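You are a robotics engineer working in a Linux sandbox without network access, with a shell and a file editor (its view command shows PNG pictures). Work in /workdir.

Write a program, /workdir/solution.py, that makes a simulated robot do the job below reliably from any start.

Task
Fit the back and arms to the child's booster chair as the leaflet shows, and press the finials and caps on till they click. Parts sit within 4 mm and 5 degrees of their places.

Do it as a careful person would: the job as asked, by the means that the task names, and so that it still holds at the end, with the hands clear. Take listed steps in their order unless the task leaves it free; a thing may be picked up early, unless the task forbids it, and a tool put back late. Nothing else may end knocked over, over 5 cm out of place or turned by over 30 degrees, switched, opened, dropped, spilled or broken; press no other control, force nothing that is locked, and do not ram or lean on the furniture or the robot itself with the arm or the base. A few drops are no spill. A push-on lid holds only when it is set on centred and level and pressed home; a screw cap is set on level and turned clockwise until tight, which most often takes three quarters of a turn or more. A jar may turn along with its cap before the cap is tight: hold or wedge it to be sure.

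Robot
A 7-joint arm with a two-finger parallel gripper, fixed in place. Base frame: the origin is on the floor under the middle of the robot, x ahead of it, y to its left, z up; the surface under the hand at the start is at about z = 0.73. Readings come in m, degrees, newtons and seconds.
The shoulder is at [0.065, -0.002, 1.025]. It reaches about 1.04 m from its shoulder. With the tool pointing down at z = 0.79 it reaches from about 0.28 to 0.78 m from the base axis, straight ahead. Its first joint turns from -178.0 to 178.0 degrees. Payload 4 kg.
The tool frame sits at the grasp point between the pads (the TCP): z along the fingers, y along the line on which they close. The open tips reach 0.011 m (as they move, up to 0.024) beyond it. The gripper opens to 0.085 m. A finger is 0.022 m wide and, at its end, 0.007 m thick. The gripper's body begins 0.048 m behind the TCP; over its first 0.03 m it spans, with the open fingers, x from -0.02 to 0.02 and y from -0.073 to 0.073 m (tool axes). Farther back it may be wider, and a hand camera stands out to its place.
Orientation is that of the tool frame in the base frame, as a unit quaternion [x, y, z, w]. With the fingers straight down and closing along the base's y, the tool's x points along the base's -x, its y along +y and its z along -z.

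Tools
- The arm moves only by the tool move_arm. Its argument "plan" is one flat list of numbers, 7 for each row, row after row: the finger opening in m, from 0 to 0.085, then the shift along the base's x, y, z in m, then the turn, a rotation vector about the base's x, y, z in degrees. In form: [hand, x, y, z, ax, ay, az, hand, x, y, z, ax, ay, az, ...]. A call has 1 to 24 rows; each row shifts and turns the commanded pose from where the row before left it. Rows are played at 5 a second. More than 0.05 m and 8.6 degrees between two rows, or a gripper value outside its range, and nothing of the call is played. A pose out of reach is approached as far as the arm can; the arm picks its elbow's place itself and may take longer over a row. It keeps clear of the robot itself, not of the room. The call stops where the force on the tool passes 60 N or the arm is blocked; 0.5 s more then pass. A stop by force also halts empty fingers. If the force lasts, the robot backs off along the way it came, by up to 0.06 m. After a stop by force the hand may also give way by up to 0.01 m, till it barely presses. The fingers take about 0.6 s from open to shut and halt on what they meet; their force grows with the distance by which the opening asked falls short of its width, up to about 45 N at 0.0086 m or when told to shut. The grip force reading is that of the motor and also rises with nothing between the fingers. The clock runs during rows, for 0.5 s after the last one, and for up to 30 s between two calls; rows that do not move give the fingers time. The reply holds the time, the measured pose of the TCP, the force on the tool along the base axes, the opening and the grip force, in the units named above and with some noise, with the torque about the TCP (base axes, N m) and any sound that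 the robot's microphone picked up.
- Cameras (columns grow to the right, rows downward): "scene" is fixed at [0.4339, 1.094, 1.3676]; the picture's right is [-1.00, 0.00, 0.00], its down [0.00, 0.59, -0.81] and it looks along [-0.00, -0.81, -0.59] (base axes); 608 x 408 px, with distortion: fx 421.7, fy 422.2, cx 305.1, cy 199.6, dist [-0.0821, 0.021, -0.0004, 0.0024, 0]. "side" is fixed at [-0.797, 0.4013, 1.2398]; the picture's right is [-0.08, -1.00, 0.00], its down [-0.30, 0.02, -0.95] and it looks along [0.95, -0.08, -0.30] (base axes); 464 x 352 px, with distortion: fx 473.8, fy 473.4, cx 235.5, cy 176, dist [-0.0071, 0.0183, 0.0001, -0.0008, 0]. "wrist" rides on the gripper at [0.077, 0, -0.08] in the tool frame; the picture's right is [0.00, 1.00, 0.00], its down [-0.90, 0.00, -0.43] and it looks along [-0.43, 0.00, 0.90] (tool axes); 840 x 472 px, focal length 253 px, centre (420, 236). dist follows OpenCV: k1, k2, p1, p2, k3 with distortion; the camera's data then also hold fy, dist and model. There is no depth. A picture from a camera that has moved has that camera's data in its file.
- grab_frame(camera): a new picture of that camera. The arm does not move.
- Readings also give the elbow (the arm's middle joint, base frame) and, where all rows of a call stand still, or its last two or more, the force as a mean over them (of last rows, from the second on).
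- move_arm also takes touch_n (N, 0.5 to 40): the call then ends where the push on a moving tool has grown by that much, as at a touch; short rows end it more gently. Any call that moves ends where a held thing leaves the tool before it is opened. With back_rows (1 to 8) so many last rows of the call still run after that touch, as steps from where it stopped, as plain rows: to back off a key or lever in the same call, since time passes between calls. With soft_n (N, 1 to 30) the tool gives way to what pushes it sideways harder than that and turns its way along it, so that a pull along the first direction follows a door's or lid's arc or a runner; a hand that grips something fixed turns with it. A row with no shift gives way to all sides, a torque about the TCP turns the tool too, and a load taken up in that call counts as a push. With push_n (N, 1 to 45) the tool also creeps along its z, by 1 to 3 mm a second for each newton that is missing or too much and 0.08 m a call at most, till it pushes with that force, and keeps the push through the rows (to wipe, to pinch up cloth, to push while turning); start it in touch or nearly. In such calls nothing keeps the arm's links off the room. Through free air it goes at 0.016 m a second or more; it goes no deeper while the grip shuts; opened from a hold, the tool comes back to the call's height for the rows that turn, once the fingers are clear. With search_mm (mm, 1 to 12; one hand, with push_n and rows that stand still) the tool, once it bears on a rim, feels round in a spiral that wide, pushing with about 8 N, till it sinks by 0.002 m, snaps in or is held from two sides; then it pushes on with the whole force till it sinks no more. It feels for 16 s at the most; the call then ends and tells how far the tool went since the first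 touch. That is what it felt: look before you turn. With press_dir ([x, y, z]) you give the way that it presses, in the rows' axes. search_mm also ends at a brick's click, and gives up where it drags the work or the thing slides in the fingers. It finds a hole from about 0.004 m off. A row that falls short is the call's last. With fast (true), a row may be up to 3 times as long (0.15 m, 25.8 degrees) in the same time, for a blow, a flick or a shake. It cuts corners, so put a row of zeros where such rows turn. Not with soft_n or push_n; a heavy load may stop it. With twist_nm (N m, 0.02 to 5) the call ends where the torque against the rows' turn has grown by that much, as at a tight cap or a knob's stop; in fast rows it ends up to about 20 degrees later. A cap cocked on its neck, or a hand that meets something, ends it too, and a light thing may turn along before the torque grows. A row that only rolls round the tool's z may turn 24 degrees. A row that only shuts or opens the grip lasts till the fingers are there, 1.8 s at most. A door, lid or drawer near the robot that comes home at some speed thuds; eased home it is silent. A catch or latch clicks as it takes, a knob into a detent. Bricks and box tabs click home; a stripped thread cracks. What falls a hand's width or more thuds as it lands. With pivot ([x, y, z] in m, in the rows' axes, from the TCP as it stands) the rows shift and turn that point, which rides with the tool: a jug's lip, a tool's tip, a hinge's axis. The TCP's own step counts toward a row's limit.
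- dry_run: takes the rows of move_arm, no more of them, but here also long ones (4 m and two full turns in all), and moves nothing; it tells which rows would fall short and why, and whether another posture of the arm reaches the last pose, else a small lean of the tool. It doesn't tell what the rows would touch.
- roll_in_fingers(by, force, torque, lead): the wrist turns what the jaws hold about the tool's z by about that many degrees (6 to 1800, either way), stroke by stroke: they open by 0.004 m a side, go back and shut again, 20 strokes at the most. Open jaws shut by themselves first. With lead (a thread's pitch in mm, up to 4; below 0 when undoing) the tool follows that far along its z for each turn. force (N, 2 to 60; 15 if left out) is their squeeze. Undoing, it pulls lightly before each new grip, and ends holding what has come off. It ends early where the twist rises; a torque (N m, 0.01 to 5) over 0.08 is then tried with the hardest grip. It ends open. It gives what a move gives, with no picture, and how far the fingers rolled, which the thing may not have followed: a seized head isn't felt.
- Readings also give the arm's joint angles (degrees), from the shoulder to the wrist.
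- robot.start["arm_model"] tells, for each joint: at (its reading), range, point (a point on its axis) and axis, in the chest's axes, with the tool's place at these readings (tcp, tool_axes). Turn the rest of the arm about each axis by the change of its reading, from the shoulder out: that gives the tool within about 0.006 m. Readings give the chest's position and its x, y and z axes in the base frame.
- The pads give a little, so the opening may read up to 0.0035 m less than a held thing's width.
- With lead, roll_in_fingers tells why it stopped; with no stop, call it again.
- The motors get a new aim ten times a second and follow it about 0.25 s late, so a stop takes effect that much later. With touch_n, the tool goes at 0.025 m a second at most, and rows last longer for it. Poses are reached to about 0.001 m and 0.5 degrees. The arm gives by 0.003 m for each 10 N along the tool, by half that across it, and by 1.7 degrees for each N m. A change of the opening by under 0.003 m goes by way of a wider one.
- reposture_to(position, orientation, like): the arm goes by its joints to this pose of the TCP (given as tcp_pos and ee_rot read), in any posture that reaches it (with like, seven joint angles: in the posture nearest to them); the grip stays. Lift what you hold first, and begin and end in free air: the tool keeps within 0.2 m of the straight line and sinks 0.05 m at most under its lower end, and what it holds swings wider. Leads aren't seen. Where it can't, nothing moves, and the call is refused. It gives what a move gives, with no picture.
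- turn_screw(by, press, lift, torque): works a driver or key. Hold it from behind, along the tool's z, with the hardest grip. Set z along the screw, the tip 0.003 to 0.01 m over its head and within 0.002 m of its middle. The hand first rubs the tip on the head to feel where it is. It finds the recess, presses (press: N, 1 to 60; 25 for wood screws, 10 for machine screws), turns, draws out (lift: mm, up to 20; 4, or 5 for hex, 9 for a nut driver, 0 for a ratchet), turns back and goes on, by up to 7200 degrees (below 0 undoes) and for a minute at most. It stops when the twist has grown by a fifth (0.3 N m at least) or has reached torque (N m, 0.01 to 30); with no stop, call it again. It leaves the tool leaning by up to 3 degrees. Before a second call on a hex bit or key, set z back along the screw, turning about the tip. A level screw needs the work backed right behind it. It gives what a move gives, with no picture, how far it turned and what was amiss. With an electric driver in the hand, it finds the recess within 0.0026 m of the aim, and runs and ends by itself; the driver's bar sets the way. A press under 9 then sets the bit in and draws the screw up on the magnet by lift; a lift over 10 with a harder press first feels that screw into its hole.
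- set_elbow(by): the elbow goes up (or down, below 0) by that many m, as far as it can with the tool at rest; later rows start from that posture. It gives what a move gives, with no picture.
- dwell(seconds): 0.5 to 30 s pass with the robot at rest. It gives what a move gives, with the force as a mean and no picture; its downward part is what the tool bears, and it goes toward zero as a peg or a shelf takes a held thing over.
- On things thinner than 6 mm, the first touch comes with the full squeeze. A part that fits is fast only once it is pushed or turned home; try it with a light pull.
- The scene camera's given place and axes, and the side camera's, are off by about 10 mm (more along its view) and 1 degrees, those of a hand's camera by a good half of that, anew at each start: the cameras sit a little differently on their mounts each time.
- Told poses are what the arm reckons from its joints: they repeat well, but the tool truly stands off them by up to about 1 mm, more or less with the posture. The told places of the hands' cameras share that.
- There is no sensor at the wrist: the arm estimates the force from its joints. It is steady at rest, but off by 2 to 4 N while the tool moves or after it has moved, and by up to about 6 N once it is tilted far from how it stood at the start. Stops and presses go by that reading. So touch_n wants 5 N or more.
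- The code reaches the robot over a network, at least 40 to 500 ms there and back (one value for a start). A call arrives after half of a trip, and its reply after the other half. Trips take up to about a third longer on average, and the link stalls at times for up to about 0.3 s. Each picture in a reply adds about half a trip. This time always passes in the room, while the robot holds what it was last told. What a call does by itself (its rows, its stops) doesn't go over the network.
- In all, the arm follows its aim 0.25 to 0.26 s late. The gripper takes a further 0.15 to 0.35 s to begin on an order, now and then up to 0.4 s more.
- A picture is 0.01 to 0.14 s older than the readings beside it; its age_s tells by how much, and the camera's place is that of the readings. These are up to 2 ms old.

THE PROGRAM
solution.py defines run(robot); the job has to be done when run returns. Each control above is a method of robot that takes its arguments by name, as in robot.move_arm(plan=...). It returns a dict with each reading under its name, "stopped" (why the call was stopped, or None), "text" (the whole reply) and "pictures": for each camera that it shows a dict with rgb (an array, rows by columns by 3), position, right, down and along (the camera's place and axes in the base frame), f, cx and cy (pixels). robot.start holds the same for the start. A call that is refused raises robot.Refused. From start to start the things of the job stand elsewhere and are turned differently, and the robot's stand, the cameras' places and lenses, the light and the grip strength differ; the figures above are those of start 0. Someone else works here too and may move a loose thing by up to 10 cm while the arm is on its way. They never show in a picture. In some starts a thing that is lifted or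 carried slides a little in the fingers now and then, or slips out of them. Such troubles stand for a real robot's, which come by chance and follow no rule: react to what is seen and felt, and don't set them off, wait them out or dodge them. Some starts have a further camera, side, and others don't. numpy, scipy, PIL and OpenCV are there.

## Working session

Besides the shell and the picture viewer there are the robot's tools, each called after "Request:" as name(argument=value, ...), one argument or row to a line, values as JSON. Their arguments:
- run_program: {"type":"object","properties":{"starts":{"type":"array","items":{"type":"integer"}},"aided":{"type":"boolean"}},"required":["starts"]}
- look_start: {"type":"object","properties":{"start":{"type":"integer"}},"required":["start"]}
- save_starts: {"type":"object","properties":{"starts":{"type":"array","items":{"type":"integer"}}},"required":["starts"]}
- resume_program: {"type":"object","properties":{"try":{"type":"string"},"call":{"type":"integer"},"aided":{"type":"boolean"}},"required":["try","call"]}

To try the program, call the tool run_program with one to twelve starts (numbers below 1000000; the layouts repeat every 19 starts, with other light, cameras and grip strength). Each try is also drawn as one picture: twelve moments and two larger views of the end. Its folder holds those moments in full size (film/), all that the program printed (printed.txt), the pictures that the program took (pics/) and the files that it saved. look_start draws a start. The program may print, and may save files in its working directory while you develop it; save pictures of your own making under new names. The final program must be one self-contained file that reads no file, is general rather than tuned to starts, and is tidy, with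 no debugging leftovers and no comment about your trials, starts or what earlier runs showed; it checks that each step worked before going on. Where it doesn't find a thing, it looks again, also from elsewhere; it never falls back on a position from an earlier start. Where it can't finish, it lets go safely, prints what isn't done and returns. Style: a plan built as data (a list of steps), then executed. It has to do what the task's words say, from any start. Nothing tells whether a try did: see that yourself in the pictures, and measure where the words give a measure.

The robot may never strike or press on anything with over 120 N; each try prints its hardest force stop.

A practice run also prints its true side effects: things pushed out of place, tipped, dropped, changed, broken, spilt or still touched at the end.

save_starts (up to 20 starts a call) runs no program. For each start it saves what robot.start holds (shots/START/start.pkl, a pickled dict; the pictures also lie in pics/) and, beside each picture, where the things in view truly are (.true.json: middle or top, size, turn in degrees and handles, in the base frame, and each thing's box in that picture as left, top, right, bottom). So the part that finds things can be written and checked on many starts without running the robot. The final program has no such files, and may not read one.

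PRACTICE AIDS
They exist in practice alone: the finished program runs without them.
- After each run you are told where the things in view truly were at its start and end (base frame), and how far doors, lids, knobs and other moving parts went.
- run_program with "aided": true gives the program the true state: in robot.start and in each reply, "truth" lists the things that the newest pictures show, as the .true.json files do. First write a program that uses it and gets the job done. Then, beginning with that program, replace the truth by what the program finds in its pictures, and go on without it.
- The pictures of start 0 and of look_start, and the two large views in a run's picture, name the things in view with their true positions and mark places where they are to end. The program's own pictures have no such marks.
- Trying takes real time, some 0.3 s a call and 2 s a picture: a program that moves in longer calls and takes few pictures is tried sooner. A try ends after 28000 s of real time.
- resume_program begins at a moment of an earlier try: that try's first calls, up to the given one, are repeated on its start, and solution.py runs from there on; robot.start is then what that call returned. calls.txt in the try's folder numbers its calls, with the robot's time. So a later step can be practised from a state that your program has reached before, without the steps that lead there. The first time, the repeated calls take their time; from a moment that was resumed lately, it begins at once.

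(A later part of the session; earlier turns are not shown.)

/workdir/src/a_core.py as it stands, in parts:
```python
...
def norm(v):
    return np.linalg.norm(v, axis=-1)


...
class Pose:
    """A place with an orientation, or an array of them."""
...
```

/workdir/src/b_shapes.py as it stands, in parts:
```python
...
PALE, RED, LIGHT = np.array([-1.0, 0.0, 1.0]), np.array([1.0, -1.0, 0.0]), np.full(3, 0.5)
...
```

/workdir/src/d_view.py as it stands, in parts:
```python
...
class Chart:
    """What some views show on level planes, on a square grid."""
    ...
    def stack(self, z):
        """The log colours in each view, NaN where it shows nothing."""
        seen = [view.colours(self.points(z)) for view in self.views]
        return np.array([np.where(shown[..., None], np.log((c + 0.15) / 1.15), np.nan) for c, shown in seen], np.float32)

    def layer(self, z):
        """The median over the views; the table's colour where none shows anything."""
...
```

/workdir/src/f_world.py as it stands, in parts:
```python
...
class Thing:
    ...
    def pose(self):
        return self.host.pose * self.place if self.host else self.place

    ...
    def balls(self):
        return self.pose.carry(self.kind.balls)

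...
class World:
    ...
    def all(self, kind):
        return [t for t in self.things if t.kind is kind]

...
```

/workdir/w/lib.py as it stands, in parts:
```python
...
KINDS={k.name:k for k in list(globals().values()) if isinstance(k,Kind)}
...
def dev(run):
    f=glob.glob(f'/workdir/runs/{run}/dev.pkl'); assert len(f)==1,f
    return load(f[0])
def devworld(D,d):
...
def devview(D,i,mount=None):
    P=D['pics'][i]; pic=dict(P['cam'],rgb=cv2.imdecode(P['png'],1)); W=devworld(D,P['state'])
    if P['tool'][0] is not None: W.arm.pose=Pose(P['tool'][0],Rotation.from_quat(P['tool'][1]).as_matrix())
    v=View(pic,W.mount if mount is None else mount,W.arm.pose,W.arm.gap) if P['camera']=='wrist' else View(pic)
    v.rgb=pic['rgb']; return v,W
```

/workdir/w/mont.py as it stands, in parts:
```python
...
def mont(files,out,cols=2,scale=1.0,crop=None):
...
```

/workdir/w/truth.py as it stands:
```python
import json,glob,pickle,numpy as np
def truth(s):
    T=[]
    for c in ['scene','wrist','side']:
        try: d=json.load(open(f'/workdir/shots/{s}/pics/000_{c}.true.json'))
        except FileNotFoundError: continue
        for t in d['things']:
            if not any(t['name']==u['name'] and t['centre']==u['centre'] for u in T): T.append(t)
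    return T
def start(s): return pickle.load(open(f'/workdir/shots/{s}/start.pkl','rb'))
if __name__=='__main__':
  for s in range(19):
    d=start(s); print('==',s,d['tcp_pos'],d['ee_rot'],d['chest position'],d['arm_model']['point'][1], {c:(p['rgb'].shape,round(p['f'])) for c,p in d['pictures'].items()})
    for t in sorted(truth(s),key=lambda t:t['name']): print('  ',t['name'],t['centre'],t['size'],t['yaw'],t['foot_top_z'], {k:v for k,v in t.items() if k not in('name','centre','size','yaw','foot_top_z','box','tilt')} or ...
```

```bash
cd /workdir; cat w/tail.py w/lib.py w/exp2.py w/build.sh w/ed.py w/mont.py w/misses.py; ls runs | tail -30
```

```text
# ======================= DEV TAIL (not part of the final program) =======================
import pickle, time as _time, traceback, os
np.set_printoptions(suppress=True, linewidth=200)
KINDS = {k.name: k for k in list(globals().values()) if isinstance(k, Kind)}
class Dev:
    calls = 0; pics = []; states = []; f = None; job = None; t = 0.0
def dlog(*a):
    print(f"[{Dev.calls:3d} {Dev.t:5.1f}]", *a, file=Dev.f, flush=True)
def mm(v): return np.round(np.asarray(v) * 1000, 1)
def dpose(a, b):
    """b relative to a, in a's axes: mm and degrees"""
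    return np.r_[mm(a.local(b.p)), np.round(turn_between(a.R, b.R) @ a.R, 1)]
def snapshot(job):
    w = job.world; T = w.things
    host = lambda t: None if t.host is None else 'arm' if t.host is job.arm else T.index(t.host)
    d = dict(kin=job.kin.__dict__, mount=w.mount, aim=(job.arm.aim.p, job.arm.aim.R), opening=job.arm.opening, call=Dev.calls,
             tool=(job.arm.pose.p, job.arm.pose.R), gap=job.arm.gap, hold=job.hold and (job.hold.p, job.hold.R),
             things=[(t.kind.name, t.place.p, t.place.R, host(t), {k: v for k, v in t.__dict__.items() if isinstance(v, (bool, int, float, str))}) for t in T])
    return d
def restore(job, d, ground):
    w = job.world; w.mount = d['mount']; w.things[:] = [Thing(KINDS[n], Pose(p, R)) for n, p, R, h, x in d['things']]
    for t, (n, p, R, h, x) in zip(w.things, d['things']):
        t.host = None if h is None else job.arm if h == 'arm' else w.things[h]; t.__dict__.update(x)
    w.seat = next(iter(w.all(SEAT)), None); w.rack = next(iter(w.all(RACK)), None)
    job.arm.laden = job.held is not None; job.hold = Pose(*d['hold']) if d.get('hold') else job.held and job.held.place
    if ground:
        G = w.ground = Ground.__new__(Ground); G.wall, G.edge, G.clutter, c = ground; G.chart = Chart([], c + 0.7, 0.7, 0.004)
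    job.arm.aim = Pose(*d['aim']); job.arm.opening = d['opening']
def dump():
    G = Dev.job.world.ground
    pickle.dump(dict(pics=Dev.pics, states=Dev.states, ground=G and (G.wall, G.edge, G.clutter, G.chart.corner)), open('dev.pkl', 'wb'))
class Spy:
    def __init__(s, robot): s.r = robot; s.start = robot.start; s.Refused = robot.Refused
    def __getattr__(s, name):
        def call(**k):
            Dev.calls += 1
            r = getattr(s.r, name)(**k); Dev.t = r.get('time', Dev.t)
            if name == 'grab_frame':
                Dev.pics.append(dict(cam={a: b for a, b in r['pictures'][k['camera']].items() if a != 'rgb'}, camera=k['camera'], state=snapshot(Dev.job),
                                     png=cv2.imencode('.png', np.asarray(r['pictures'][k['camera']]['rgb']))[1], truth=r.get('truth'),
                                     tool=(r.get('tcp_pos'), r.get('ee_rot'), r.get('finger_gap'))))
                dlog('PIC', len(Dev.pics) - 1, k['camera'])
            else:
                ex = [l.replace('the force on the tool changed by as much as was asked', 'TOUCH')[:140] for l in r['text'].splitlines() if not l.startswith(('time', 'tcp', 'ee_', 'force', 'wrist_t', 'finger', 'joint', 'elbow', 'chest', 'mean'))]
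                o = {a: b for a, b in k.items() if a not in ('plan', 'position', 'orientation', 'like')}
                P = Pose(r['tcp_pos'], Rotation.from_quat(r['ee_rot']).as_matrix())
                dlog(' ', name[:4], len(k.get('plan', [])) // 7, o or '', np.round(Dev.job.kin.polar(P), 4)[1:3], np.round(Dev.job.kin.polar(P)[[0, 3, 4, 5]]).astype(int), 'F', r['force'], 'T', r['wrist_torque'], 'gap', mm(r['finger_gap']), *ex)
            return r
        return call
_Fit = Fit.__init__
def _fit(self, kind, guess, views, *a, **k):
    _Fit(self, kind, guess, views, *a, **k)
    if Dev.f and len(views) == 1 and Dev.job.world.ground and not Dev.quiet and not k.get('frame'):
        dlog('    fit', getattr(kind, 'name', 'chair'), 'held' if k.get('frame') else '', f"sup {self.support:.2f} n {self.count}", dpose(guess, self.pose), f"lean {self.pose.lean:.1f}")
Fit.__init__ = _fit; Dev.quiet = False
def _hush(cls, name):
    f = getattr(cls, name)
    def g(*a, **k):
        was, Dev.quiet = Dev.quiet, True
        try: r = f(*a, **k)
        finally: Dev.quiet = was
        if not was: dlog('   ', name, r if not isinstance(r, Pose) else np.round(r.p, 3))
        return r
    setattr(cls, name, g)
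for _n in ('fit_rack', 'find_loose', 'find_rack', 'find_seat'): _hush(World, _n)
_ch = Fitter.check_held
def _check_held(self, *a, **k):
    t = self.held; before = t.pose; fit = _ch(self, *a, **k); pads = self.arm.pose.nudged([0, 0, 0.014, 0, 0, 0]); g = before.local(pads.p)
    dlog('    held', t.kind.name, f"sup {fit.support:.2f} ends {fit.ends:.2f} n {fit.count} pads", mm((t.pose(g) - pads.p) @ pads.R), 'origin', mm((t.pose.p - before.p) @ pads.R), np.round(turn_between(before.R, t.pose.R) @ pads.R, 1), f"lean {t.pose.lean:.1f} z {t.pose.p[2]:.4f}")
    T = Dev.pics[-1]['truth']
    if T and (S := [u for u in T if 'seat' in u['name']]):
        c = t.pose((t.kind.balls[:, :3].min(0) + t.kind.balls[:, :3].max(0)) / 2); off = self.world.seat.pose.p - 0.017 * UP - S[0]['centre']
        u = min(T, key=lambda u: norm(u['centre'] + off - c)); dlog('       true-held', mm((u['centre'] + off - c) @ pads.R), 'tilt', u['tilt'])
    return fit
Fitter.check_held = _check_held
def _trace(name):
    f = getattr(Fitter, name)
    def g(self, *a, **k):
        show = lambda x: x.name if isinstance(x, Kind) else x.kind.name if isinstance(x, Thing) else f"cost {x.cost:.1f} {x.thing.kind.name}" if isinstance(x, Choice) else '' if isinstance(x, (Pose, View, list)) else x
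        Dev.states.append(dict(name=name, step=Dev.step, **snapshot(self)))
        dlog('==', name, f"(state {len(Dev.states) - 1})", *map(show, a))
        try: return f(self, *a, **k)
        except Trouble as e: dlog('!! ', name, e); raise
    setattr(Fitter, name, g)
for _n in ('survey', 'fit', 'take', 'lower', 'press', 'let_go', 'verify', 'pull', 'rearrange', 'search', 'recover', 'inspect', 'draw_seat_near', 'lay_out', 'set_down'):
    if hasattr(Fitter, _n): _trace(_n)
_play = Arm.play
def _play_dropping(self, rows, **o):
    if Dev.drop is None or not self.laden: return _play(self, rows, **o)
    if Dev.drop >= len(rows):
        Dev.drop -= len(rows); return _play(self, rows, **o)
    k, Dev.drop = Dev.drop, None; rows = list(rows[:k + 3])
    if len(rows) > 24: _play(self, rows[:10], **o); rows, k = rows[10:], k - 10
    dlog('   FORCED DROP')
    self.reply = self.robot.move_arm(plan=[float(v) for i, r in enumerate(rows) for v in (self.opening if i < k else self.gap + 0.008, *r)] + [0.0] * 7)
    self.aim = self.pose
    raise Slipped('forced drop')
Arm.play = _play_dropping; Dev.drop = None
def begin(robot, resume=None):
    Dev.f = open('dev.txt', 'w'); Dev.step = 0
    if resume:
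        D = pickle.load(open(f'/workdir/runs/{resume[0]}/dev.pkl', 'rb')); d = D['states'][resume[1]]
        Kinematics.__init__ = lambda s, st: s.__dict__.update(d['kin']); Dev.calls = d['call']; Dev.step = d['step']
    Dev.job = job = Fitter(Spy(robot))
    if resume: restore(job, d, D['ground'])
    return job
def dev_run(robot, resume=None, last=99):
    job = begin(robot, resume)
    try:
        for Dev.step in range(Dev.step, min(len(PLAN), last + 1)):
            attempt(job, PLAN[Dev.step]._replace(action=getattr(Fitter, PLAN[Dev.step].action.__name__)))
        print('finished', Dev.t)
    except Exception as e:
        dlog(traceback.format_exc()); print('failed at step', Dev.step, Dev.t, repr(e))
    finally: dump()
import sys,glob,pickle,json,os,time
sys.path.insert(0,'/workdir/w')
from mont import mont
from truth import truth,start
SRC=sorted(glob.glob('/workdir/src/*.py'))
import numpy as np; np.set_printoptions(suppress=True,linewidth=170)
for _f in SRC: exec(compile(open(_f).read(),_f,'exec'))
def mkview(l,mount=np.zeros(6)):
    v=View(l['pic'],mount,Pose(l['p'],l['R']),l['gap']); v.rgb=l['pic']['rgb']; v.name=l['name']; v.gap=l['gap']; return v
def load(f): return pickle.load(open(f,'rb'))
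def survey(s,mount=np.zeros(6)):
    D=load(sorted(glob.glob(f'/workdir/runs/0[01][08]_start{s}/log.pkl'))[-1])
    return {l['name']:mkview(l,mount) for l in D['log']},D['start']
SV=[12,13,7,8,9,11,14,15,16,2,5,17]
def tr(s,n): return [t for t in truth(s%19) if n in t['name']]
def draw(view,items,k=3,pad=20,box=None,size=None,mask=True):
    """items: (kind,pose)"""
    E=[]
    for kind,pose in items:
        P,n,t=kind.edges(pose.local(view.pose.p)); E.append(view.pixels(pose(P)))
    E=np.vstack(E); H,W=view.rgb.shape[:2]
    if box is None:
        I=E[(E[:,0]>0)&(E[:,0]<W)&(E[:,1]>0)&(E[:,1]<H)]
        if not len(I): I=np.array([[0,0],[W,H]])
        box=(max(int(I[:,0].min()-pad),0),max(int(I[:,1].min()-pad),0),min(int(I[:,0].max()+pad),W),min(int(I[:,1].max()+pad),H))
    if size: k=min(size[0]/(box[2]-box[0]),size[1]/(box[3]-box[1]))
    im=view.rgb[box[1]:box[3],box[0]:box[2],::-1].copy()
    if mask: im[view.free[box[1]:box[3],box[0]:box[2]]<0.5,0]|=64
    im=cv2.resize(im,None,fx=k,fy=k,interpolation=cv2.INTER_CUBIC)
    for p in (E-box[:2]+0.5)*k-0.5:
        if abs(p).max()<1e4: cv2.circle(im,(int(p[0]*16),int(p[1]*16)),14,(0,255,0),-1,cv2.LINE_AA,4)
    return im
def world_of(s):
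    d=load('/workdir/w/worlds.pkl')[s]; K=Kinematics.__new__(Kinematics); K.__dict__.update(d['K']); W=World(); kinds={k.name:k for k in globals().values() if isinstance(k,Kind)}
    for n,p,R,h in d['things']:
        t=Thing(kinds[n],Pose(p,R),W.rack if h else None); W.things.append(t)
        if n=='seat': W.seat=t
        if n=='rack': W.rack=t
    G=W.ground=Ground.__new__(Ground); G.wall,G.edge,G.clutter,c=d['ground']; G.chart=Chart([],c+0.7,0.7,0.004)
    return W,K
KINDS={k.name:k for k in list(globals().values()) if isinstance(k,Kind)}
class FakeArm: pass
def dev(run):
    f=glob.glob(f'/workdir/runs/{run}/dev.pkl'); assert len(f)==1,f
    return load(f[0])
def devworld(D,d):
    W=World(); W.mount=d['mount']; A=FakeArm(); A.pose=Pose(*d['tool']); A.gap=d['gap']; W.arm=A
    W.things=[Thing(KINDS[n],Pose(p,R)) for n,p,R,h,x in d['things']]
    for t,(n,p,R,h,x) in zip(W.things,d['things']): t.host=None if h is None else A if h=='arm' else W.things[h]; t.__dict__.update(x)
    W.seat=next(iter(W.all(SEAT)),None); W.rack=next(iter(W.all(RACK)),None); W.held=next(iter(W.guests(A)),None)
    if D['ground']:
        G=W.ground=Ground.__new__(Ground); G.wall,G.edge,G.clutter,c=D['ground']; G.chart=Chart([],c+0.7,0.7,0.004)
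    W.kin=Kinematics.__new__(Kinematics); W.kin.__dict__.update(d['kin'])
    return W
def devview(D,i,mount=None):
    P=D['pics'][i]; pic=dict(P['cam'],rgb=cv2.imdecode(P['png'],1)); W=devworld(D,P['state'])
    if P['tool'][0] is not None: W.arm.pose=Pose(P['tool'][0],Rotation.from_quat(P['tool'][1]).as_matrix())
    v=View(pic,W.mount if mount is None else mount,W.arm.pose,W.arm.gap) if P['camera']=='wrist' else View(pic)
    v.rgb=pic['rgb']; return v,W
def run(robot):
    job = begin(robot); arm, W = job.arm, job.world
    rng = np.random.default_rng(int(robot.start['pictures']['wrist']['rgb'].sum()) % 100000); A = rng.random() < 0.6; Dev.drops = []
    order = list(range(17)) if A else [0, 2, 1, 3, 4, 5, 6, 7, 11, 12, 14]
    try:
        for Dev.step in range(3): attempt(job, PLAN[Dev.step]._replace(action=getattr(Fitter, PLAN[Dev.step].action.__name__)))
        for n, i in enumerate(order[:16]):
            kind, place = CHAIR[i]
            if not W.spare(kind): continue
            choice = cheapest(job.planner.direct(t, W.seat.pose * place) for t in W.spare(kind))
            if choice.cost > 30 and n >= (9 if A else 2): continue
            if choice.cost > 30: job.fit(kind, place); continue
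            goal = choice.target.raised(kind.stages[0]) * choice.hold
            Dev.drop = int(rng.integers(0, 3 + max(Route.length(job.kin.polar(choice.thing.pose * choice.grasp), job.kin.polar(goal)), 4)))
            try:
                if n < (9 if A else 2): Dev.drop = None; job.fit(kind, place); continue
                job.take(choice); job.travel(goal); Dev.drop = 0; arm.move(arm.aim, arm.aim)
            except Slipped: Dev.drop = None; A = A and n > 5
            except Trouble as e:
                print(kind.name, e); Dev.drop = None; arm.grip(arm.gap + 0.01); arm.move(arm.aim.raised(0.05)); W.things.remove(job.held or choice.thing); continue
            at = job.held.pose; W.things.remove(job.held); arm.grip(0.0); k0 = len(Dev.pics)
            out = job.kin.outward(W.seat.pose.p)
            job.views_from(job.kin.pose(np.add(LOOKOUTS[0] + LOOKOUTS[2][1:4] + LOOKOUTS[1][1:4], [out, 0, 0, 0, 0, 0]))); arm.picture('scene')
            Dev.states.append(dict(name='dropped', kind=kind.name, at=(at.p, at.R), pics=(k0, len(Dev.pics)), **snapshot(job)))
        print('finished', A, Dev.t)
    except Exception: print(traceback.format_exc()[-400:])
    dump()
#!/bin/bash
# usage: build.sh 'python for run(robot) body'
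cd /workdir; cat src/*.py w/tail.py > solution.py
if [ -f "$1" ]; then cat "$1" >> solution.py; else printf 'def run(robot):\n    %s\n' "${1:-dev_run(robot)}" >> solution.py; fi
python3 -c "import runpy; runpy.run_path('solution.py')" && wc -l src/*.py | tail -1
def sub(f,a,b,n=1):
    f='/workdir/'+f; s=open(f).read(); assert s.count(a)>=1,(f,a); open(f,'w').write(s.replace(a,b) if n==0 else s.replace(a,b,n))
def cut(f,a,b,new):
    f='/workdir/'+f; s=open(f).read(); i=s.index(a); j=s.index(b,i) if b else len(s); open(f,'w').write(s[:i]+new+s[j:])
A,B,C,D,E,F,G,H=['src/'+n+'.py' for n in 'a_core b_shapes c_parts d_view e_arm f_world g_plan h_job'.split()]
import cv2,numpy as np,sys
def mont(files,out,cols=2,scale=1.0,crop=None):
    ims=[cv2.imread(f) if isinstance(f,str) else f for f in files]
    if crop: ims=[i[crop[1]:crop[3],crop[0]:crop[2]] for i in ims]
    ims=[cv2.resize(i,None,fx=scale,fy=scale,interpolation=cv2.INTER_CUBIC if scale>1 else cv2.INTER_AREA) for i in ims]
    h=max(i.shape[0] for i in ims); w=max(i.shape[1] for i in ims)
    ims=[np.pad(i,((0,h-i.shape[0]),(0,w-i.shape[1]),(0,0))) for i in ims]
    while len(ims)%cols: ims.append(ims[0]*0)
    cv2.imwrite(out,np.vstack([np.hstack(ims[i:i+cols]) for i in range(0,len(ims),cols)]))
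import sys,glob,re,collections
for pat in sys.argv[1:]:
  for f in sorted(glob.glob(f'/workdir/runs/{pat}*/dev.txt')):
    out=[];inl=False
    for l in open(f):
        m=re.search(r'== fit \(state \d+\) (.*?) *$',l)
        if m: kind=m.group(1)
        if '== lower' in l: inl=True; out.append([kind,0,0]); continue
        if inl and ('== ' in l or '!!' in l):
            inl=False
            if '!!' in l: out[-1][2]='!'
        if inl and 'TOUCH' in l: out[-1][1]+=1
    txt=open(f).read()
    print(f.split('/')[-2],' '.join(f"{k.replace(' ','')[:5]}{n}{x or ''}" for k,n,x in out),'| thuds',txt.count('thud'),'| t',re.findall(r'\[ *\d+ +([\d.]+)\]',txt)[-1])
019_start29
019_start31
019_start34
019_start35
019_start36
019_start37
020_start12
020_start2
020_start42
020_start5
020_start54
020_start9
021_start12
021_start2
021_start42
021_start5
021_start54
021_start58
021_start60
021_start9
022_start60
023_start60
024_start12
024_start2
025_start12
025_start2
025_start26
025_start33
025_start48
025_start60
```

```bash
cd /workdir; python3 w/misses.py 025; cat > w/dropset.py <<'E'
from lib import *
for s in (2,12,60,26,33,48):
    D=dev(f'025_start{s}')
    for d in D['states']:
        if d['name']=='dropped':
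            k0,k1=d['pics']; T=D['pics'][k1-1]['truth']; at=Pose(*d['at'])
            print(s,d['kind'],'pics',k0,k1,'at',np.round(at.p,3))
E
python3 w/dropset.py; python3 - <<'E'
import sys; sys.path.insert(0,'/workdir/w')
from lib import *
D=dev('025_start26')
d=[d for d in D['states'] if d['name']=='dropped'][-1]
for t in D['pics'][d['pics'][1]-1]['truth']: print(t)
E
```

```text
025_start12 backp1 backp1 armpo0 armpo1 armre0 armre1 spind0 spind0 spind0 | thuds 1 | t 635.0
025_start2 backp0 backp0 armpo1 armpo1 armre1 armre1 spind0 spind0 spind1 | thuds 2 | t 642.8
025_start26 backp0 armpo0 | thuds 2 | t 418.3
025_start33 backp1 armpo0 | thuds 4 | t 470.8
025_start48 backp2 armpo1 | thuds 1 | t 394.7
025_start60 backp0 backp0 armpo0 armpo0 armre1 armre1 spind0 spind0 spind0 | thuds 2 | t 660.1
2 spindle pics 65 77 at [0.541 0.373 0.796]
2 spindle pics 78 90 at [0.535 0.467 0.826]
2 crest rail pics 91 103 at [0.595 0.292 0.77 ]
2 finial pics 104 116 at [0.333 0.549 0.965]
2 finial pics 117 129 at [0.193 0.551 0.928]
2 cap pics 130 142 at [0.208 0.467 0.89 ]
2 cap pics 143 155 at [0.477 0.609 0.831]
12 spindle pics 84 96 at [0.594 0.239 0.796]
12 spindle pics 97 109 at [0.476 0.282 0.818]
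12 finial pics 110 122 at [0.413 0.487 0.916]
12 finial pics 123 135 at [0.351 0.365 0.904]
12 cap pics 136 148 at [0.271 0.485 0.769]
60 spindle pics 71 83 at [0.645 0.269 0.801]
60 spindle pics 84 96 at [0.556 0.263 0.876]
60 crest rail pics 97 109 at [0.605 0.305 0.948]
60 finial pics 110 122 at [0.58 0.1  0.77]
60 finial pics 123 135 at [0.519 0.459 1.089]
60 cap pics 136 148 at [0.309 0.374 0.892]
26 back post pics 25 37 at [ 0.783 -0.119  0.794]
26 arm post pics 38 50 at [ 0.59  -0.176  0.795]
26 armrest pics 51 63 at [0.697 0.354 0.769]
26 armrest pics 64 76 at [0.832 0.197 0.947]
26 spindle pics 77 89 at [ 0.679 -0.116  0.957]
26 finial pics 92 104 at [ 0.499 -0.123  0.77 ]
26 cap pics 105 117 at [0.539 0.04  0.87 ]
33 back post pics 24 36 at [0.623 0.38  0.819]
33 arm post pics 37 49 at [0.5   0.246 0.795]
33 armrest pics 50 62 at [0.31  0.547 0.858]
33 armrest pics 63 75 at [0.519 0.571 0.77 ]
33 spindle pics 76 88 at [0.568 0.237 0.795]
33 spindle pics 89 101 at [0.565 0.244 0.855]
33 crest rail pics 102 114 at [0.62  0.219 0.97 ]
33 finial pics 115 127 at [0.273 0.513 0.926]
33 cap pics 128 140 at [0.337 0.376 0.883]
48 back post pics 22 34 at [0.601 0.31  0.795]
48 arm post pics 35 47 at [0.454 0.172 0.794]
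48 armrest pics 48 60 at [0.282 0.557 0.989]
48 crest rail pics 63 75 at [0.619 0.233 0.926]
48 finial pics 76 88 at [0.249 0.653 0.77 ]
48 cap pics 89 101 at [0.239 0.36  0.77 ]
{'name': 'booster chair seat', 'centre': [0.616, 0.1, 0.759], 'size': [0.26, 0.23, 0.058], 'yaw': -91.0, 'tilt': 0, 'foot_top_z': [0.73, 0.788]}
{'name': 'chair back post', 'centre': [0.597, -0.12, 0.773], 'size': [0.023, 0.023, 0.217], 'yaw': -163.0, 'tilt': 70, 'foot_top_z': [0.72, 0.826]}
{'name': 'chair back post', 'centre': [0.711, 0.206, 0.864], 'size': [0.023, 0.023, 0.217], 'yaw': -44.0, 'tilt': 0, 'foot_top_z': [0.755, 0.972]}
{'name': 'chair arm post', 'centre': [0.593, -0.175, 0.795], 'size': [0.023, 0.023, 0.12], 'yaw': -73.0, 'tilt': 0, 'foot_top_z': [0.735, 0.855]}
{'name': 'chair arm post', 'centre': [0.561, 0.209, 0.815], 'size': [0.023, 0.023, 0.12], 'yaw': -30.0, 'tilt': 0, 'foot_top_z': [0.755, 0.875]}
{'name': 'chair spindle', 'centre': [0.737, -0.133, 0.826], 'size': [0.014, 0.014, 0.183], 'yaw': -73.0, 'tilt': 0, 'foot_top_z': [0.735, 0.918]}
{'name': 'chair spindle', 'centre': [0.723, -0.087, 0.826], 'size': [0.014, 0.014, 0.183], 'yaw': -69.0, 'tilt': 0, 'foot_top_z': [0.735, 0.918]}
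{'name': 'chair spindle', 'centre': [0.59, -0.081, 0.77], 'size': [0.014, 0.014, 0.183], 'yaw': 54.0, 'tilt': 84, 'foot_top_z': [0.753, 0.787]}
{'name': 'chair spindle', 'centre': [0.681, -0.1, 0.826], 'size': [0.014, 0.014, 0.183], 'yaw': -63.0, 'tilt': 4, 'foot_top_z': [0.735, 0.918]}
{'name': 'chair spindle', 'centre': [0.644, -0.158, 0.826], 'size': [0.014, 0.014, 0.183], 'yaw': -75.0, 'tilt': 3, 'foot_top_z': [0.735, 0.918]}
{'name': 'chair armrest', 'centre': [0.887, 0.228, 0.736], 'size': [0.03, 0.196, 0.012], 'yaw': -126.0, 'tilt': 0, 'foot_top_z': [0.73, 0.742]}
{'name': 'chair armrest', 'centre': [0.696, 0.355, 0.736], 'size': [0.03, 0.196, 0.012], 'yaw': -83.0, 'tilt': 0, 'foot_top_z': [0.73, 0.742]}
{'name': 'red crest rail', 'centre': [0.649, -0.241, 0.747], 'size': [0.25, 0.02, 0.034], 'yaw': -6.0, 'tilt': 0, 'foot_top_z': [0.73, 0.764]}
{'name': 'red chair finial', 'centre': [0.5, -0.122, 0.741], 'size': [0.023, 0.023, 0.021], 'yaw': 109.0, 'tilt': 0, 'foot_top_z': [0.73, 0.751]}
{'name': 'red chair finial', 'centre': [0.513, 0.266, 0.741], 'size': [0.023, 0.023, 0.021], 'yaw': -114.0, 'tilt': 0, 'foot_top_z': [0.73, 0.751]}
{'name': 'dark armrest cap', 'centre': [0.543, -0.004, 0.784], 'size': [0.021, 0.021, 0.017], 'yaw': 104.0, 'tilt': 0, 'foot_top_z': [0.776, 0.793]}
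```

```bash
cd /workdir; ls runs/025_start26 runs/025_start26/film; cat runs/025_start26/printed.txt | tail -30 | cut -c1-300
```

```text
runs/025_start26:
calls.txt
dev.pkl
dev.txt
film
film.png
pics
printed.txt
solution.py

runs/025_start26/film:
00_0s.png
01_41s.png
02_65s.png
03_90s.png
04_119s.png
05_154s.png
06_183s.png
07_217s.png
08_260s.png
09_317s.png
10_372s.png
11_419s.png
spindle the spindle is not where it was
crest rail the hand met something on its way to the crest rail
finished False 418.3
```

```bash
cd /workdir; for r in runs/0{19,20,21}_start*; do n=$(grep -c 'slipped' $r/dev.txt); [ $n -gt 0 ] && { echo "#### $r"; grep -B3 -m1 'slipped' $r/dev.txt | cut -c1-210; }; done
```

```text
#### runs/021_start2
[ 92 154.7]   move 1  [0.4517 0.8579] [41  5 -1  0] F [0.3, -0.6, 0.2] T [0.03, 0.17, -0.03] gap 10.0
[ 93 156.1]   move 3  [0.452  0.8981] [41  5 -1  0] F [0.1, -1.3, 1.1] T [0.07, 0.09, -0.09] gap 10.0
[ 94 159.2]   move 10  [0.5387 0.918 ] [72  2  0  1] F [0.7, -0.3, 1.4] T [-0.02, 0.09, -0.11] gap 0.0
[ 94 159.2] !!  fit the part slipped out of the fingers
#### runs/021_start42
[ 30  73.4] == set_down (state 10) cost 0.2 cap
[ 31  75.0]   move 4  [0.4547 0.7864] [77  0  0  0] F [-0.9, -0.5, 1.2] T [0.13, -0.22, 0.03] gap 20.8
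[ 32  77.0]   move 9 {'touch_n': 8.0} [0.4555 0.7675] [77  0  0  0] F [-0.3, 0.5, 0.3] T [-0.01, -0.22, -0.01] gap 0.0 stopped in row 7: the held thing left the tool; the commanded pose is now the measured one
[ 32  77.0] !!  set_down the part slipped out of the fingers
#### runs/021_start9
[214 377.0]   move 14 {'touch_n': 8.0} [0.7066 0.7569] [ 41 -41   0   0] F [-0.3, 0.7, 3.6] T [0.07, -0.06, 0.05] gap 37.2
[215 378.2]   move 1  [0.7076 0.757 ] [ 41 -41   0   0] F [-0.5, 0.3, 2.6] T [0.08, -0.05, -0.05] gap 22.8
[216 379.5]   move 3  [0.7069 0.7967] [ 41 -41   0   0] F [-0.4, 0.2, 1.6] T [0.07, -0.09, -0.03] gap 0.0
[216 379.5] !!  take the part slipped out of the fingers
```

```bash
cd /workdir; cat > w/dropset.py <<'E'
from lib import *
NAMES={'back post':'back post','arm post':'arm post','spindle':'spindle','armrest':'chair armrest','crest rail':'rail','finial':'finial','cap':'cap'}
def tkind(t): return next((KINDS[k] for k,v in NAMES.items() if v in t['name']),None)
if __name__=='__main__':
  for s in (2,12,60,26,33,48):
    D=dev(f'025_start{s}'); prev=None
    for d in D['states']:
        if d['name']=='dropped':
            k0,k1=d['pics']; T=D['pics'][k1-1]['truth']; at=Pose(*d['at']); W=devworld(D,d)
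            out=[]
            for t in T:
                k=tkind(t)
                if k is None: continue
                c=np.array(t['centre']); mid=lambda th: th.pose((th.kind.balls[:,:3].min(0)+th.kind.balls[:,:3].max(0))/2)
                dist=min([norm(mid(th)-c) for th in W.all(k)]+[9])
                if dist>0.012 and not (prev and any(norm(np.array(u['centre'])-c)<0.003 for u in prev)): out.append(f"{k.name} {t['centre']} t{t['tilt']} y{t['yaw']} z{t['foot_top_z']}")
            print(s,k0,d['kind'],'at',np.round(at.p,3),'->',' | '.join(out)); prev=T
E
python3 w/dropset.py
```

```text
2 65 spindle at [0.541 0.373 0.796] -> spindle [0.539, 0.374, 0.826] t0 y-45.0 z[0.735, 0.918]
2 78 spindle at [0.535 0.467 0.826] -> spindle [0.537, 0.439, 0.826] t3 y-37.0 z[0.735, 0.918]
2 91 crest rail at [0.595 0.292 0.77 ] -> 
2 104 finial at [0.333 0.549 0.965] -> finial [0.329, 0.504, 0.799] t0 y-32.0 z[0.788, 0.809]
2 117 finial at [0.193 0.551 0.928] -> finial [-0.123, 0.626, 0.741] t90 y77.0 z[0.725, 0.757]
2 130 cap at [0.208 0.467 0.89 ] -> 
2 143 cap at [0.477 0.609 0.831] -> cap [0.464, 0.626, 0.738] t0 y-139.0 z[0.73, 0.747]
12 84 spindle at [0.594 0.239 0.796] -> spindle [0.593, 0.241, 0.826] t0 y-55.0 z[0.735, 0.918]
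12 97 spindle at [0.476 0.282 0.818] -> spindle [0.454, 0.321, 0.795] t92 y-119.0 z[0.784, 0.805]
12 110 finial at [0.413 0.487 0.916] -> spindle [0.608, 0.252, 0.826] t3 y-52.0 z[0.735, 0.918] | finial [0.355, 0.505, 0.741] t0 y-80.0 z[0.73, 0.751]
12 123 finial at [0.351 0.365 0.904] -> finial [0.358, 0.426, 0.799] t90 y-59.0 z[0.783, 0.815]
12 136 cap at [0.271 0.485 0.769] -> 
60 71 spindle at [0.645 0.269 0.801] -> spindle [0.724, 0.374, 0.737] t92 y-93.0 z[0.724, 0.749]
60 84 spindle at [0.556 0.263 0.876] -> spindle [0.724, 0.371, 0.737] t90 y-92.0 z[0.727, 0.747] | spindle [0.624, 0.34, 0.743] t85 y127.0 z[0.725, 0.761]
60 97 crest rail at [0.605 0.305 0.948] -> crest rail [0.642, 0.266, 0.766] t90 y17.0 z[0.756, 0.776]
60 110 finial at [0.58 0.1  0.77] -> 
60 123 finial at [0.519 0.459 1.089] -> finial [0.524, 0.461, 0.787] t0 y3.0 z[0.776, 0.797]
60 136 cap at [0.309 0.374 0.892] -> cap [0.299, 0.375, 0.784] t0 y166.0 z[0.776, 0.793]
26 25 back post at [ 0.783 -0.119  0.794] -> back post [0.51, -0.078, 0.92] t5 y-67.0 z[0.811, 1.029]
26 38 arm post at [ 0.59  -0.176  0.795] -> back post [0.597, -0.12, 0.773] t70 y-163.0 z[0.721, 0.826]
26 51 armrest at [0.697 0.354 0.769] -> 
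26 64 armrest at [0.832 0.197 0.947] -> armrest [0.887, 0.228, 0.736] t0 y-126.0 z[0.73, 0.742]
26 77 spindle at [ 0.679 -0.116  0.957] -> spindle [0.59, -0.081, 0.77] t84 y54.0 z[0.752, 0.787]
26 92 finial at [ 0.499 -0.123  0.77 ] -> 
26 105 cap at [0.539 0.04  0.87 ] -> cap [0.543, -0.004, 0.784] t0 y104.0 z[0.776, 0.793]
33 24 back post at [0.623 0.38  0.819] -> back post [0.555, 0.484, 0.741] t90 y-164.0 z[0.728, 0.755]
33 37 arm post at [0.5   0.246 0.795] -> 
33 50 armrest at [0.31  0.547 0.858] -> armrest [0.277, 0.562, 0.736] t0 y163.0 z[0.73, 0.742]
33 63 armrest at [0.519 0.571 0.77 ] -> back post [0.563, 0.486, 0.741] t93 y-161.0 z[0.721, 0.76] | armrest [0.486, 0.598, 0.744] t5 y-135.0 z[0.73, 0.758]
33 76 spindle at [0.568 0.237 0.795] -> spindle [0.574, 0.24, 0.826] t4 y-64.0 z[0.735, 0.918]
33 89 spindle at [0.565 0.244 0.855] -> spindle [0.493, 0.226, 0.763] t93 y-69.0 z[0.749, 0.777] | spindle [0.573, 0.234, 0.826] t4 y-65.0 z[0.735, 0.918]
33 102 crest rail at [0.62  0.219 0.97 ] -> spindle [0.571, 0.242, 0.826] t3 y-65.0 z[0.735, 0.918] | crest rail [0.636, 0.218, 0.74] t90 y-139.0 z[0.73, 0.75]
33 115 finial at [0.273 0.513 0.926] -> finial [0.222, 0.514, 0.741] t90 y21.0 z[0.726, 0.757]
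33 128 cap at [0.337 0.376 0.883] -> cap [0.371, 0.329, 0.796] t0 y-138.0 z[0.788, 0.805]
48 22 back post at [0.601 0.31  0.795] -> back post [0.434, 0.243, 0.92] t2 y-50.0 z[0.812, 1.029]
48 35 arm post at [0.454 0.172 0.794] -> back post [0.509, 0.186, 0.77] t88 y-62.0 z[0.755, 0.785]
48 48 armrest at [0.282 0.557 0.989] -> armrest [0.27, 0.559, 0.748] t0 y-30.0 z[0.742, 0.754]
48 63 crest rail at [0.619 0.233 0.926] -> back post [0.535, 0.179, 0.763] t95 y103.0 z[0.74, 0.786] | crest rail [0.626, 0.212, 0.74] t90 y-132.0 z[0.73, 0.75]
48 76 finial at [0.249 0.653 0.77 ] -> 
48 89 cap at [0.239 0.36  0.77 ] -> 
```

```bash
cd /workdir; cat > w/t.py <<'E'
from lib import *
ims=[]
for s,i in ((12,98),(12,124),(26,78),(48,64),(33,103),(60,137)):
    D=dev(f'025_start{s}'); v,W=devview(D,i); ims.append(v.rgb[:,:,::-1])
mont(ims,'pics/m.png',2,1.0)
E
python3 w/t.py
```

```text
(no output)
```

View /workdir/pics/m.png

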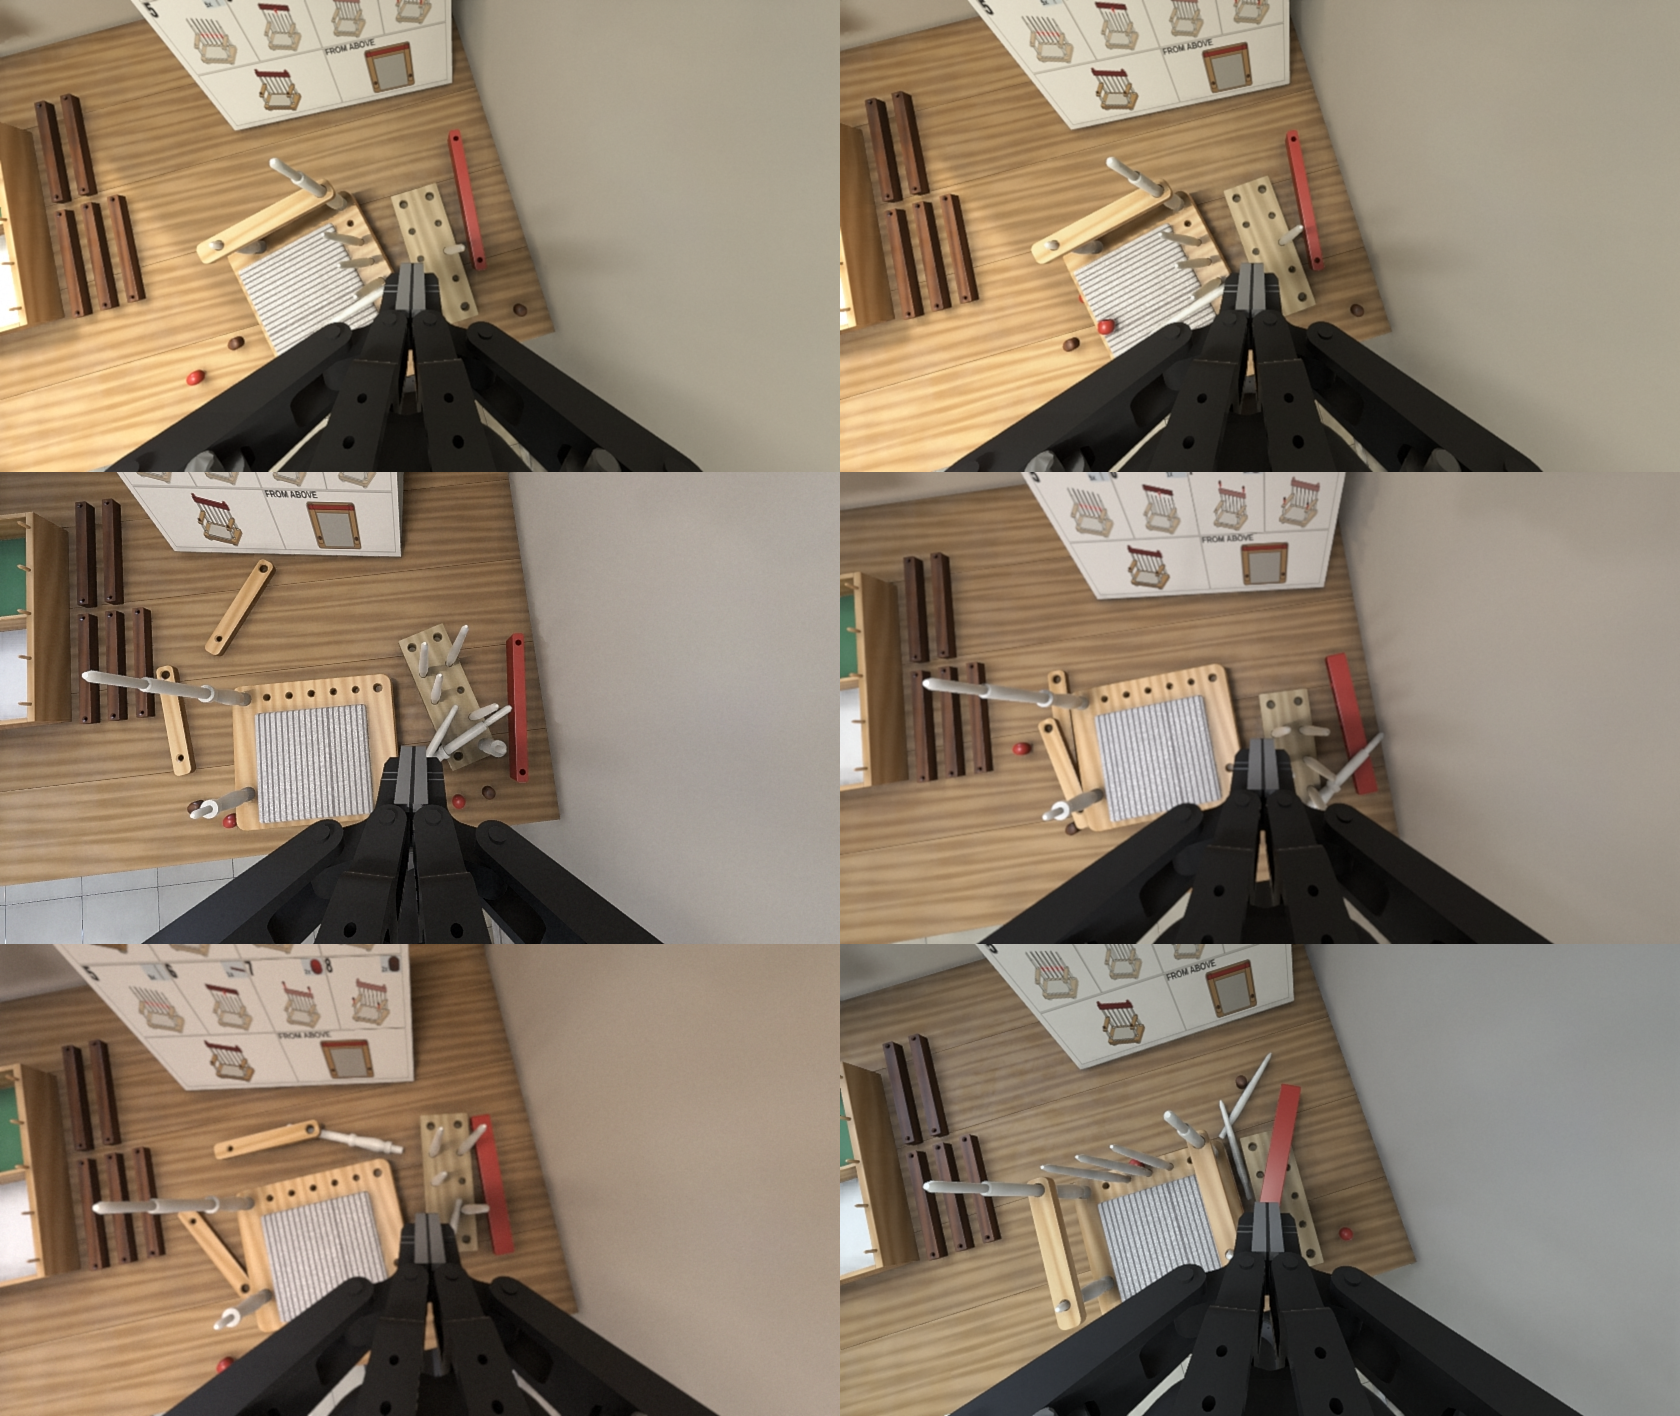

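```bash
cd /workdir; cat > w/t.py <<'E'
from lib import *
ims=[]
for s,k0,c,z in ((12,97,(0.454,0.321),0.795),(48,35,(0.509,0.186),0.770),(33,89,(0.493,0.226),0.763)):
    D=dev(f'025_start{s}'); d=[d for d in D['states'] if d['name']=='dropped' and d['pics'][0]==k0][0]
    V=[devview(D,i)[0] for i in range(k0,d['pics'][1]-1)]
    ch=Chart(V,c,0.16,0.002); L=ch.layer(z); st=ch.stack(z); M=np.nan_to_num(np.nanmean(st,0))
    g=lambda a,lo,hi: cv2.cvtColor(np.uint8(np.clip((a-lo)/(hi-lo),0,1)*255),cv2.COLOR_GRAY2BGR)
    ims+=[np.uint8(np.clip((np.exp(L)*1.15-0.15)*[150,110,70],0,255))[:,:,::-1],g(L@PALE,-0.1,0.9),g(L@LIGHT,-0.8,1.4),g(L@np.array([-.5,1,-.5]),-0.1,0.1)]
mont(ims,'pics/m.png',4,2.5)
E
python3 w/t.py 2>&1 | grep -v -i warn
```

```text
(no output)
```

View /workdir/pics/m.png

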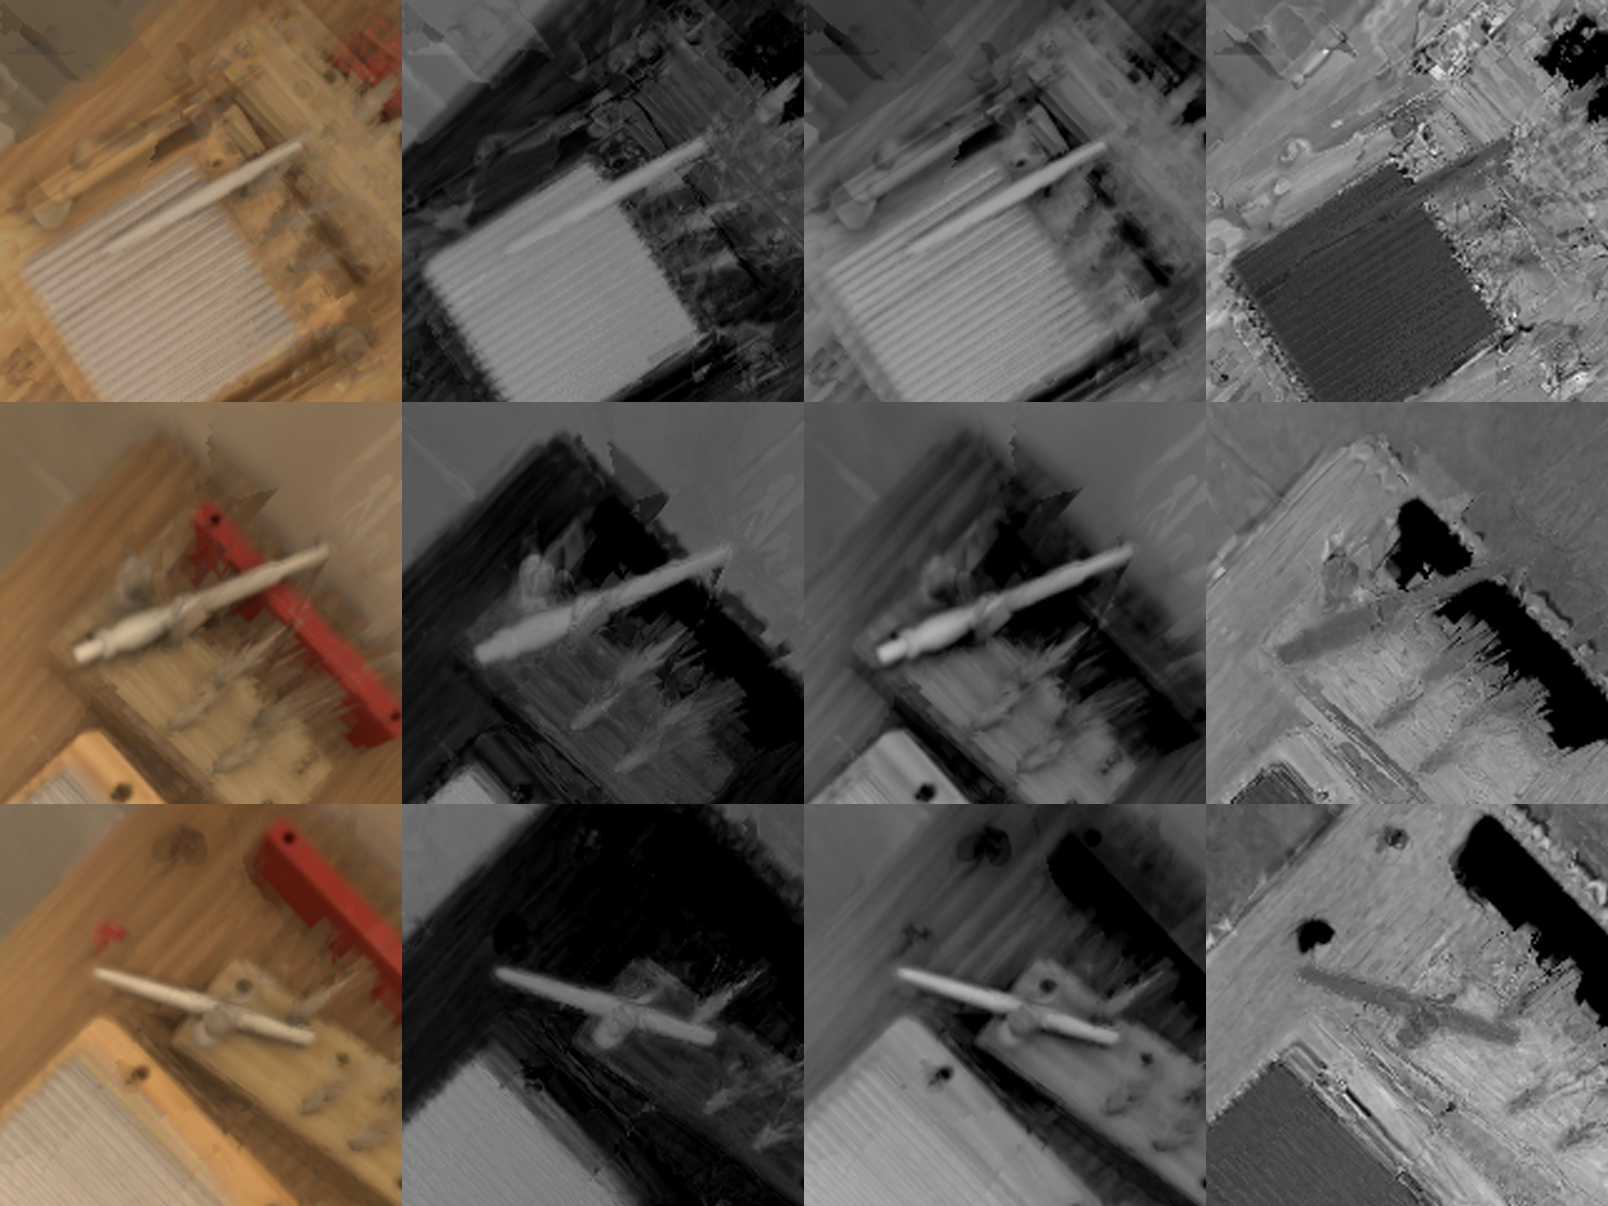

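```bash
cd /workdir; stat -c '%y %n' runs/02[1-5]*/dev.pkl runs/025_start2/solution.py w/exp2.py | cut -c12-19,36-; for s in 54 58 60 5 12; do tail -n 2 runs/021_start$s/printed.txt; done; grep -n '!!\|== ' runs/025_start12/dev.txt | sed -n '60,90p' | cut -c1-200
```

```text
20:41:22 runs/021_start12/dev.pkl
20:44:11 runs/021_start2/dev.pkl
20:44:11 runs/021_start42/dev.pkl
20:48:08 runs/021_start5/dev.pkl
20:48:16 runs/021_start54/dev.pkl
20:47:38 runs/021_start58/dev.pkl
20:45:43 runs/021_start60/dev.pkl
20:45:59 runs/021_start9/dev.pkl
21:18:17 runs/022_start60/dev.pkl
21:27:04 runs/023_start60/dev.pkl
21:39:07 runs/024_start12/dev.pkl
21:34:36 runs/024_start2/dev.pkl
22:00:23 runs/025_start12/dev.pkl
22:00:03 runs/025_start2/dev.pkl
21:56:21 runs/025_start26/dev.pkl
21:57:12 runs/025_start33/dev.pkl
21:56:19 runs/025_start48/dev.pkl
22:00:18 runs/025_start60/dev.pkl
21:49:45 runs/025_start2/solution.py
21:48:59 w/exp2.py
finished 556.4
finished 518.3
Trying to fit the spindle at 0 mm: the spindle does not go into its place.
failed at step 9 392.7 Trouble('the hand is not free')
finished 550.9
Trying to fit the back post at -108 mm: the back post does not go into its place.
failed at step 3 189.2 Trouble('the hand is not free')
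401:[194 354.4] == take (state 56) cost 0.1 spindle
410:[200 366.9] == lower (state 57) 
425:[205 373.6] == press (state 58) spindle 0
427:[206 375.6] == let_go (state 59) seat
430:[208 378.8] == verify (state 60) spindle 
434:[209 378.8] == fit (state 61) spindle 
435:[209 378.8] == take (state 62) cost 0.1 spindle
444:[215 390.1] == lower (state 63) 
459:[220 396.8] == press (state 64) spindle 0
461:[221 398.8] == let_go (state 65) seat
464:[223 401.8] == verify (state 66) spindle 
468:[224 401.8] == fit (state 67) spindle 
469:[224 401.8] == take (state 68) cost 0.2 spindle
478:[230 413.1] == lower (state 69) 
493:[235 419.8] == press (state 70) spindle 0
495:[236 421.8] == let_go (state 71) seat
498:[238 424.8] == verify (state 72) spindle 
502:[239 424.8] == take (state 73) cost 1.8 spindle
511:[244 434.7] !!  take forced drop
536:[268 460.2] == take (state 75) cost 1.2 spindle
570:[298 497.9] == take (state 77) cost 1.8 crest rail
572:[299 501.2] !!  take a move ended early (stopped in row 7: the arm was blocked (hand on something outside); the commanded pose is now the measured one)
575:[301 504.0] == take (state 78) cost 1.6 finial
608:[331 544.1] == take (state 80) cost 1.4 finial
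642:[362 587.0] == take (state 82) cost 1.5 cap
650:[367 599.2] !!  take forced drop
675:[391 627.9] == take (state 84) cost 2.0 cap
680:[394 632.3] !!  take the hand met something on its way to the cap
```

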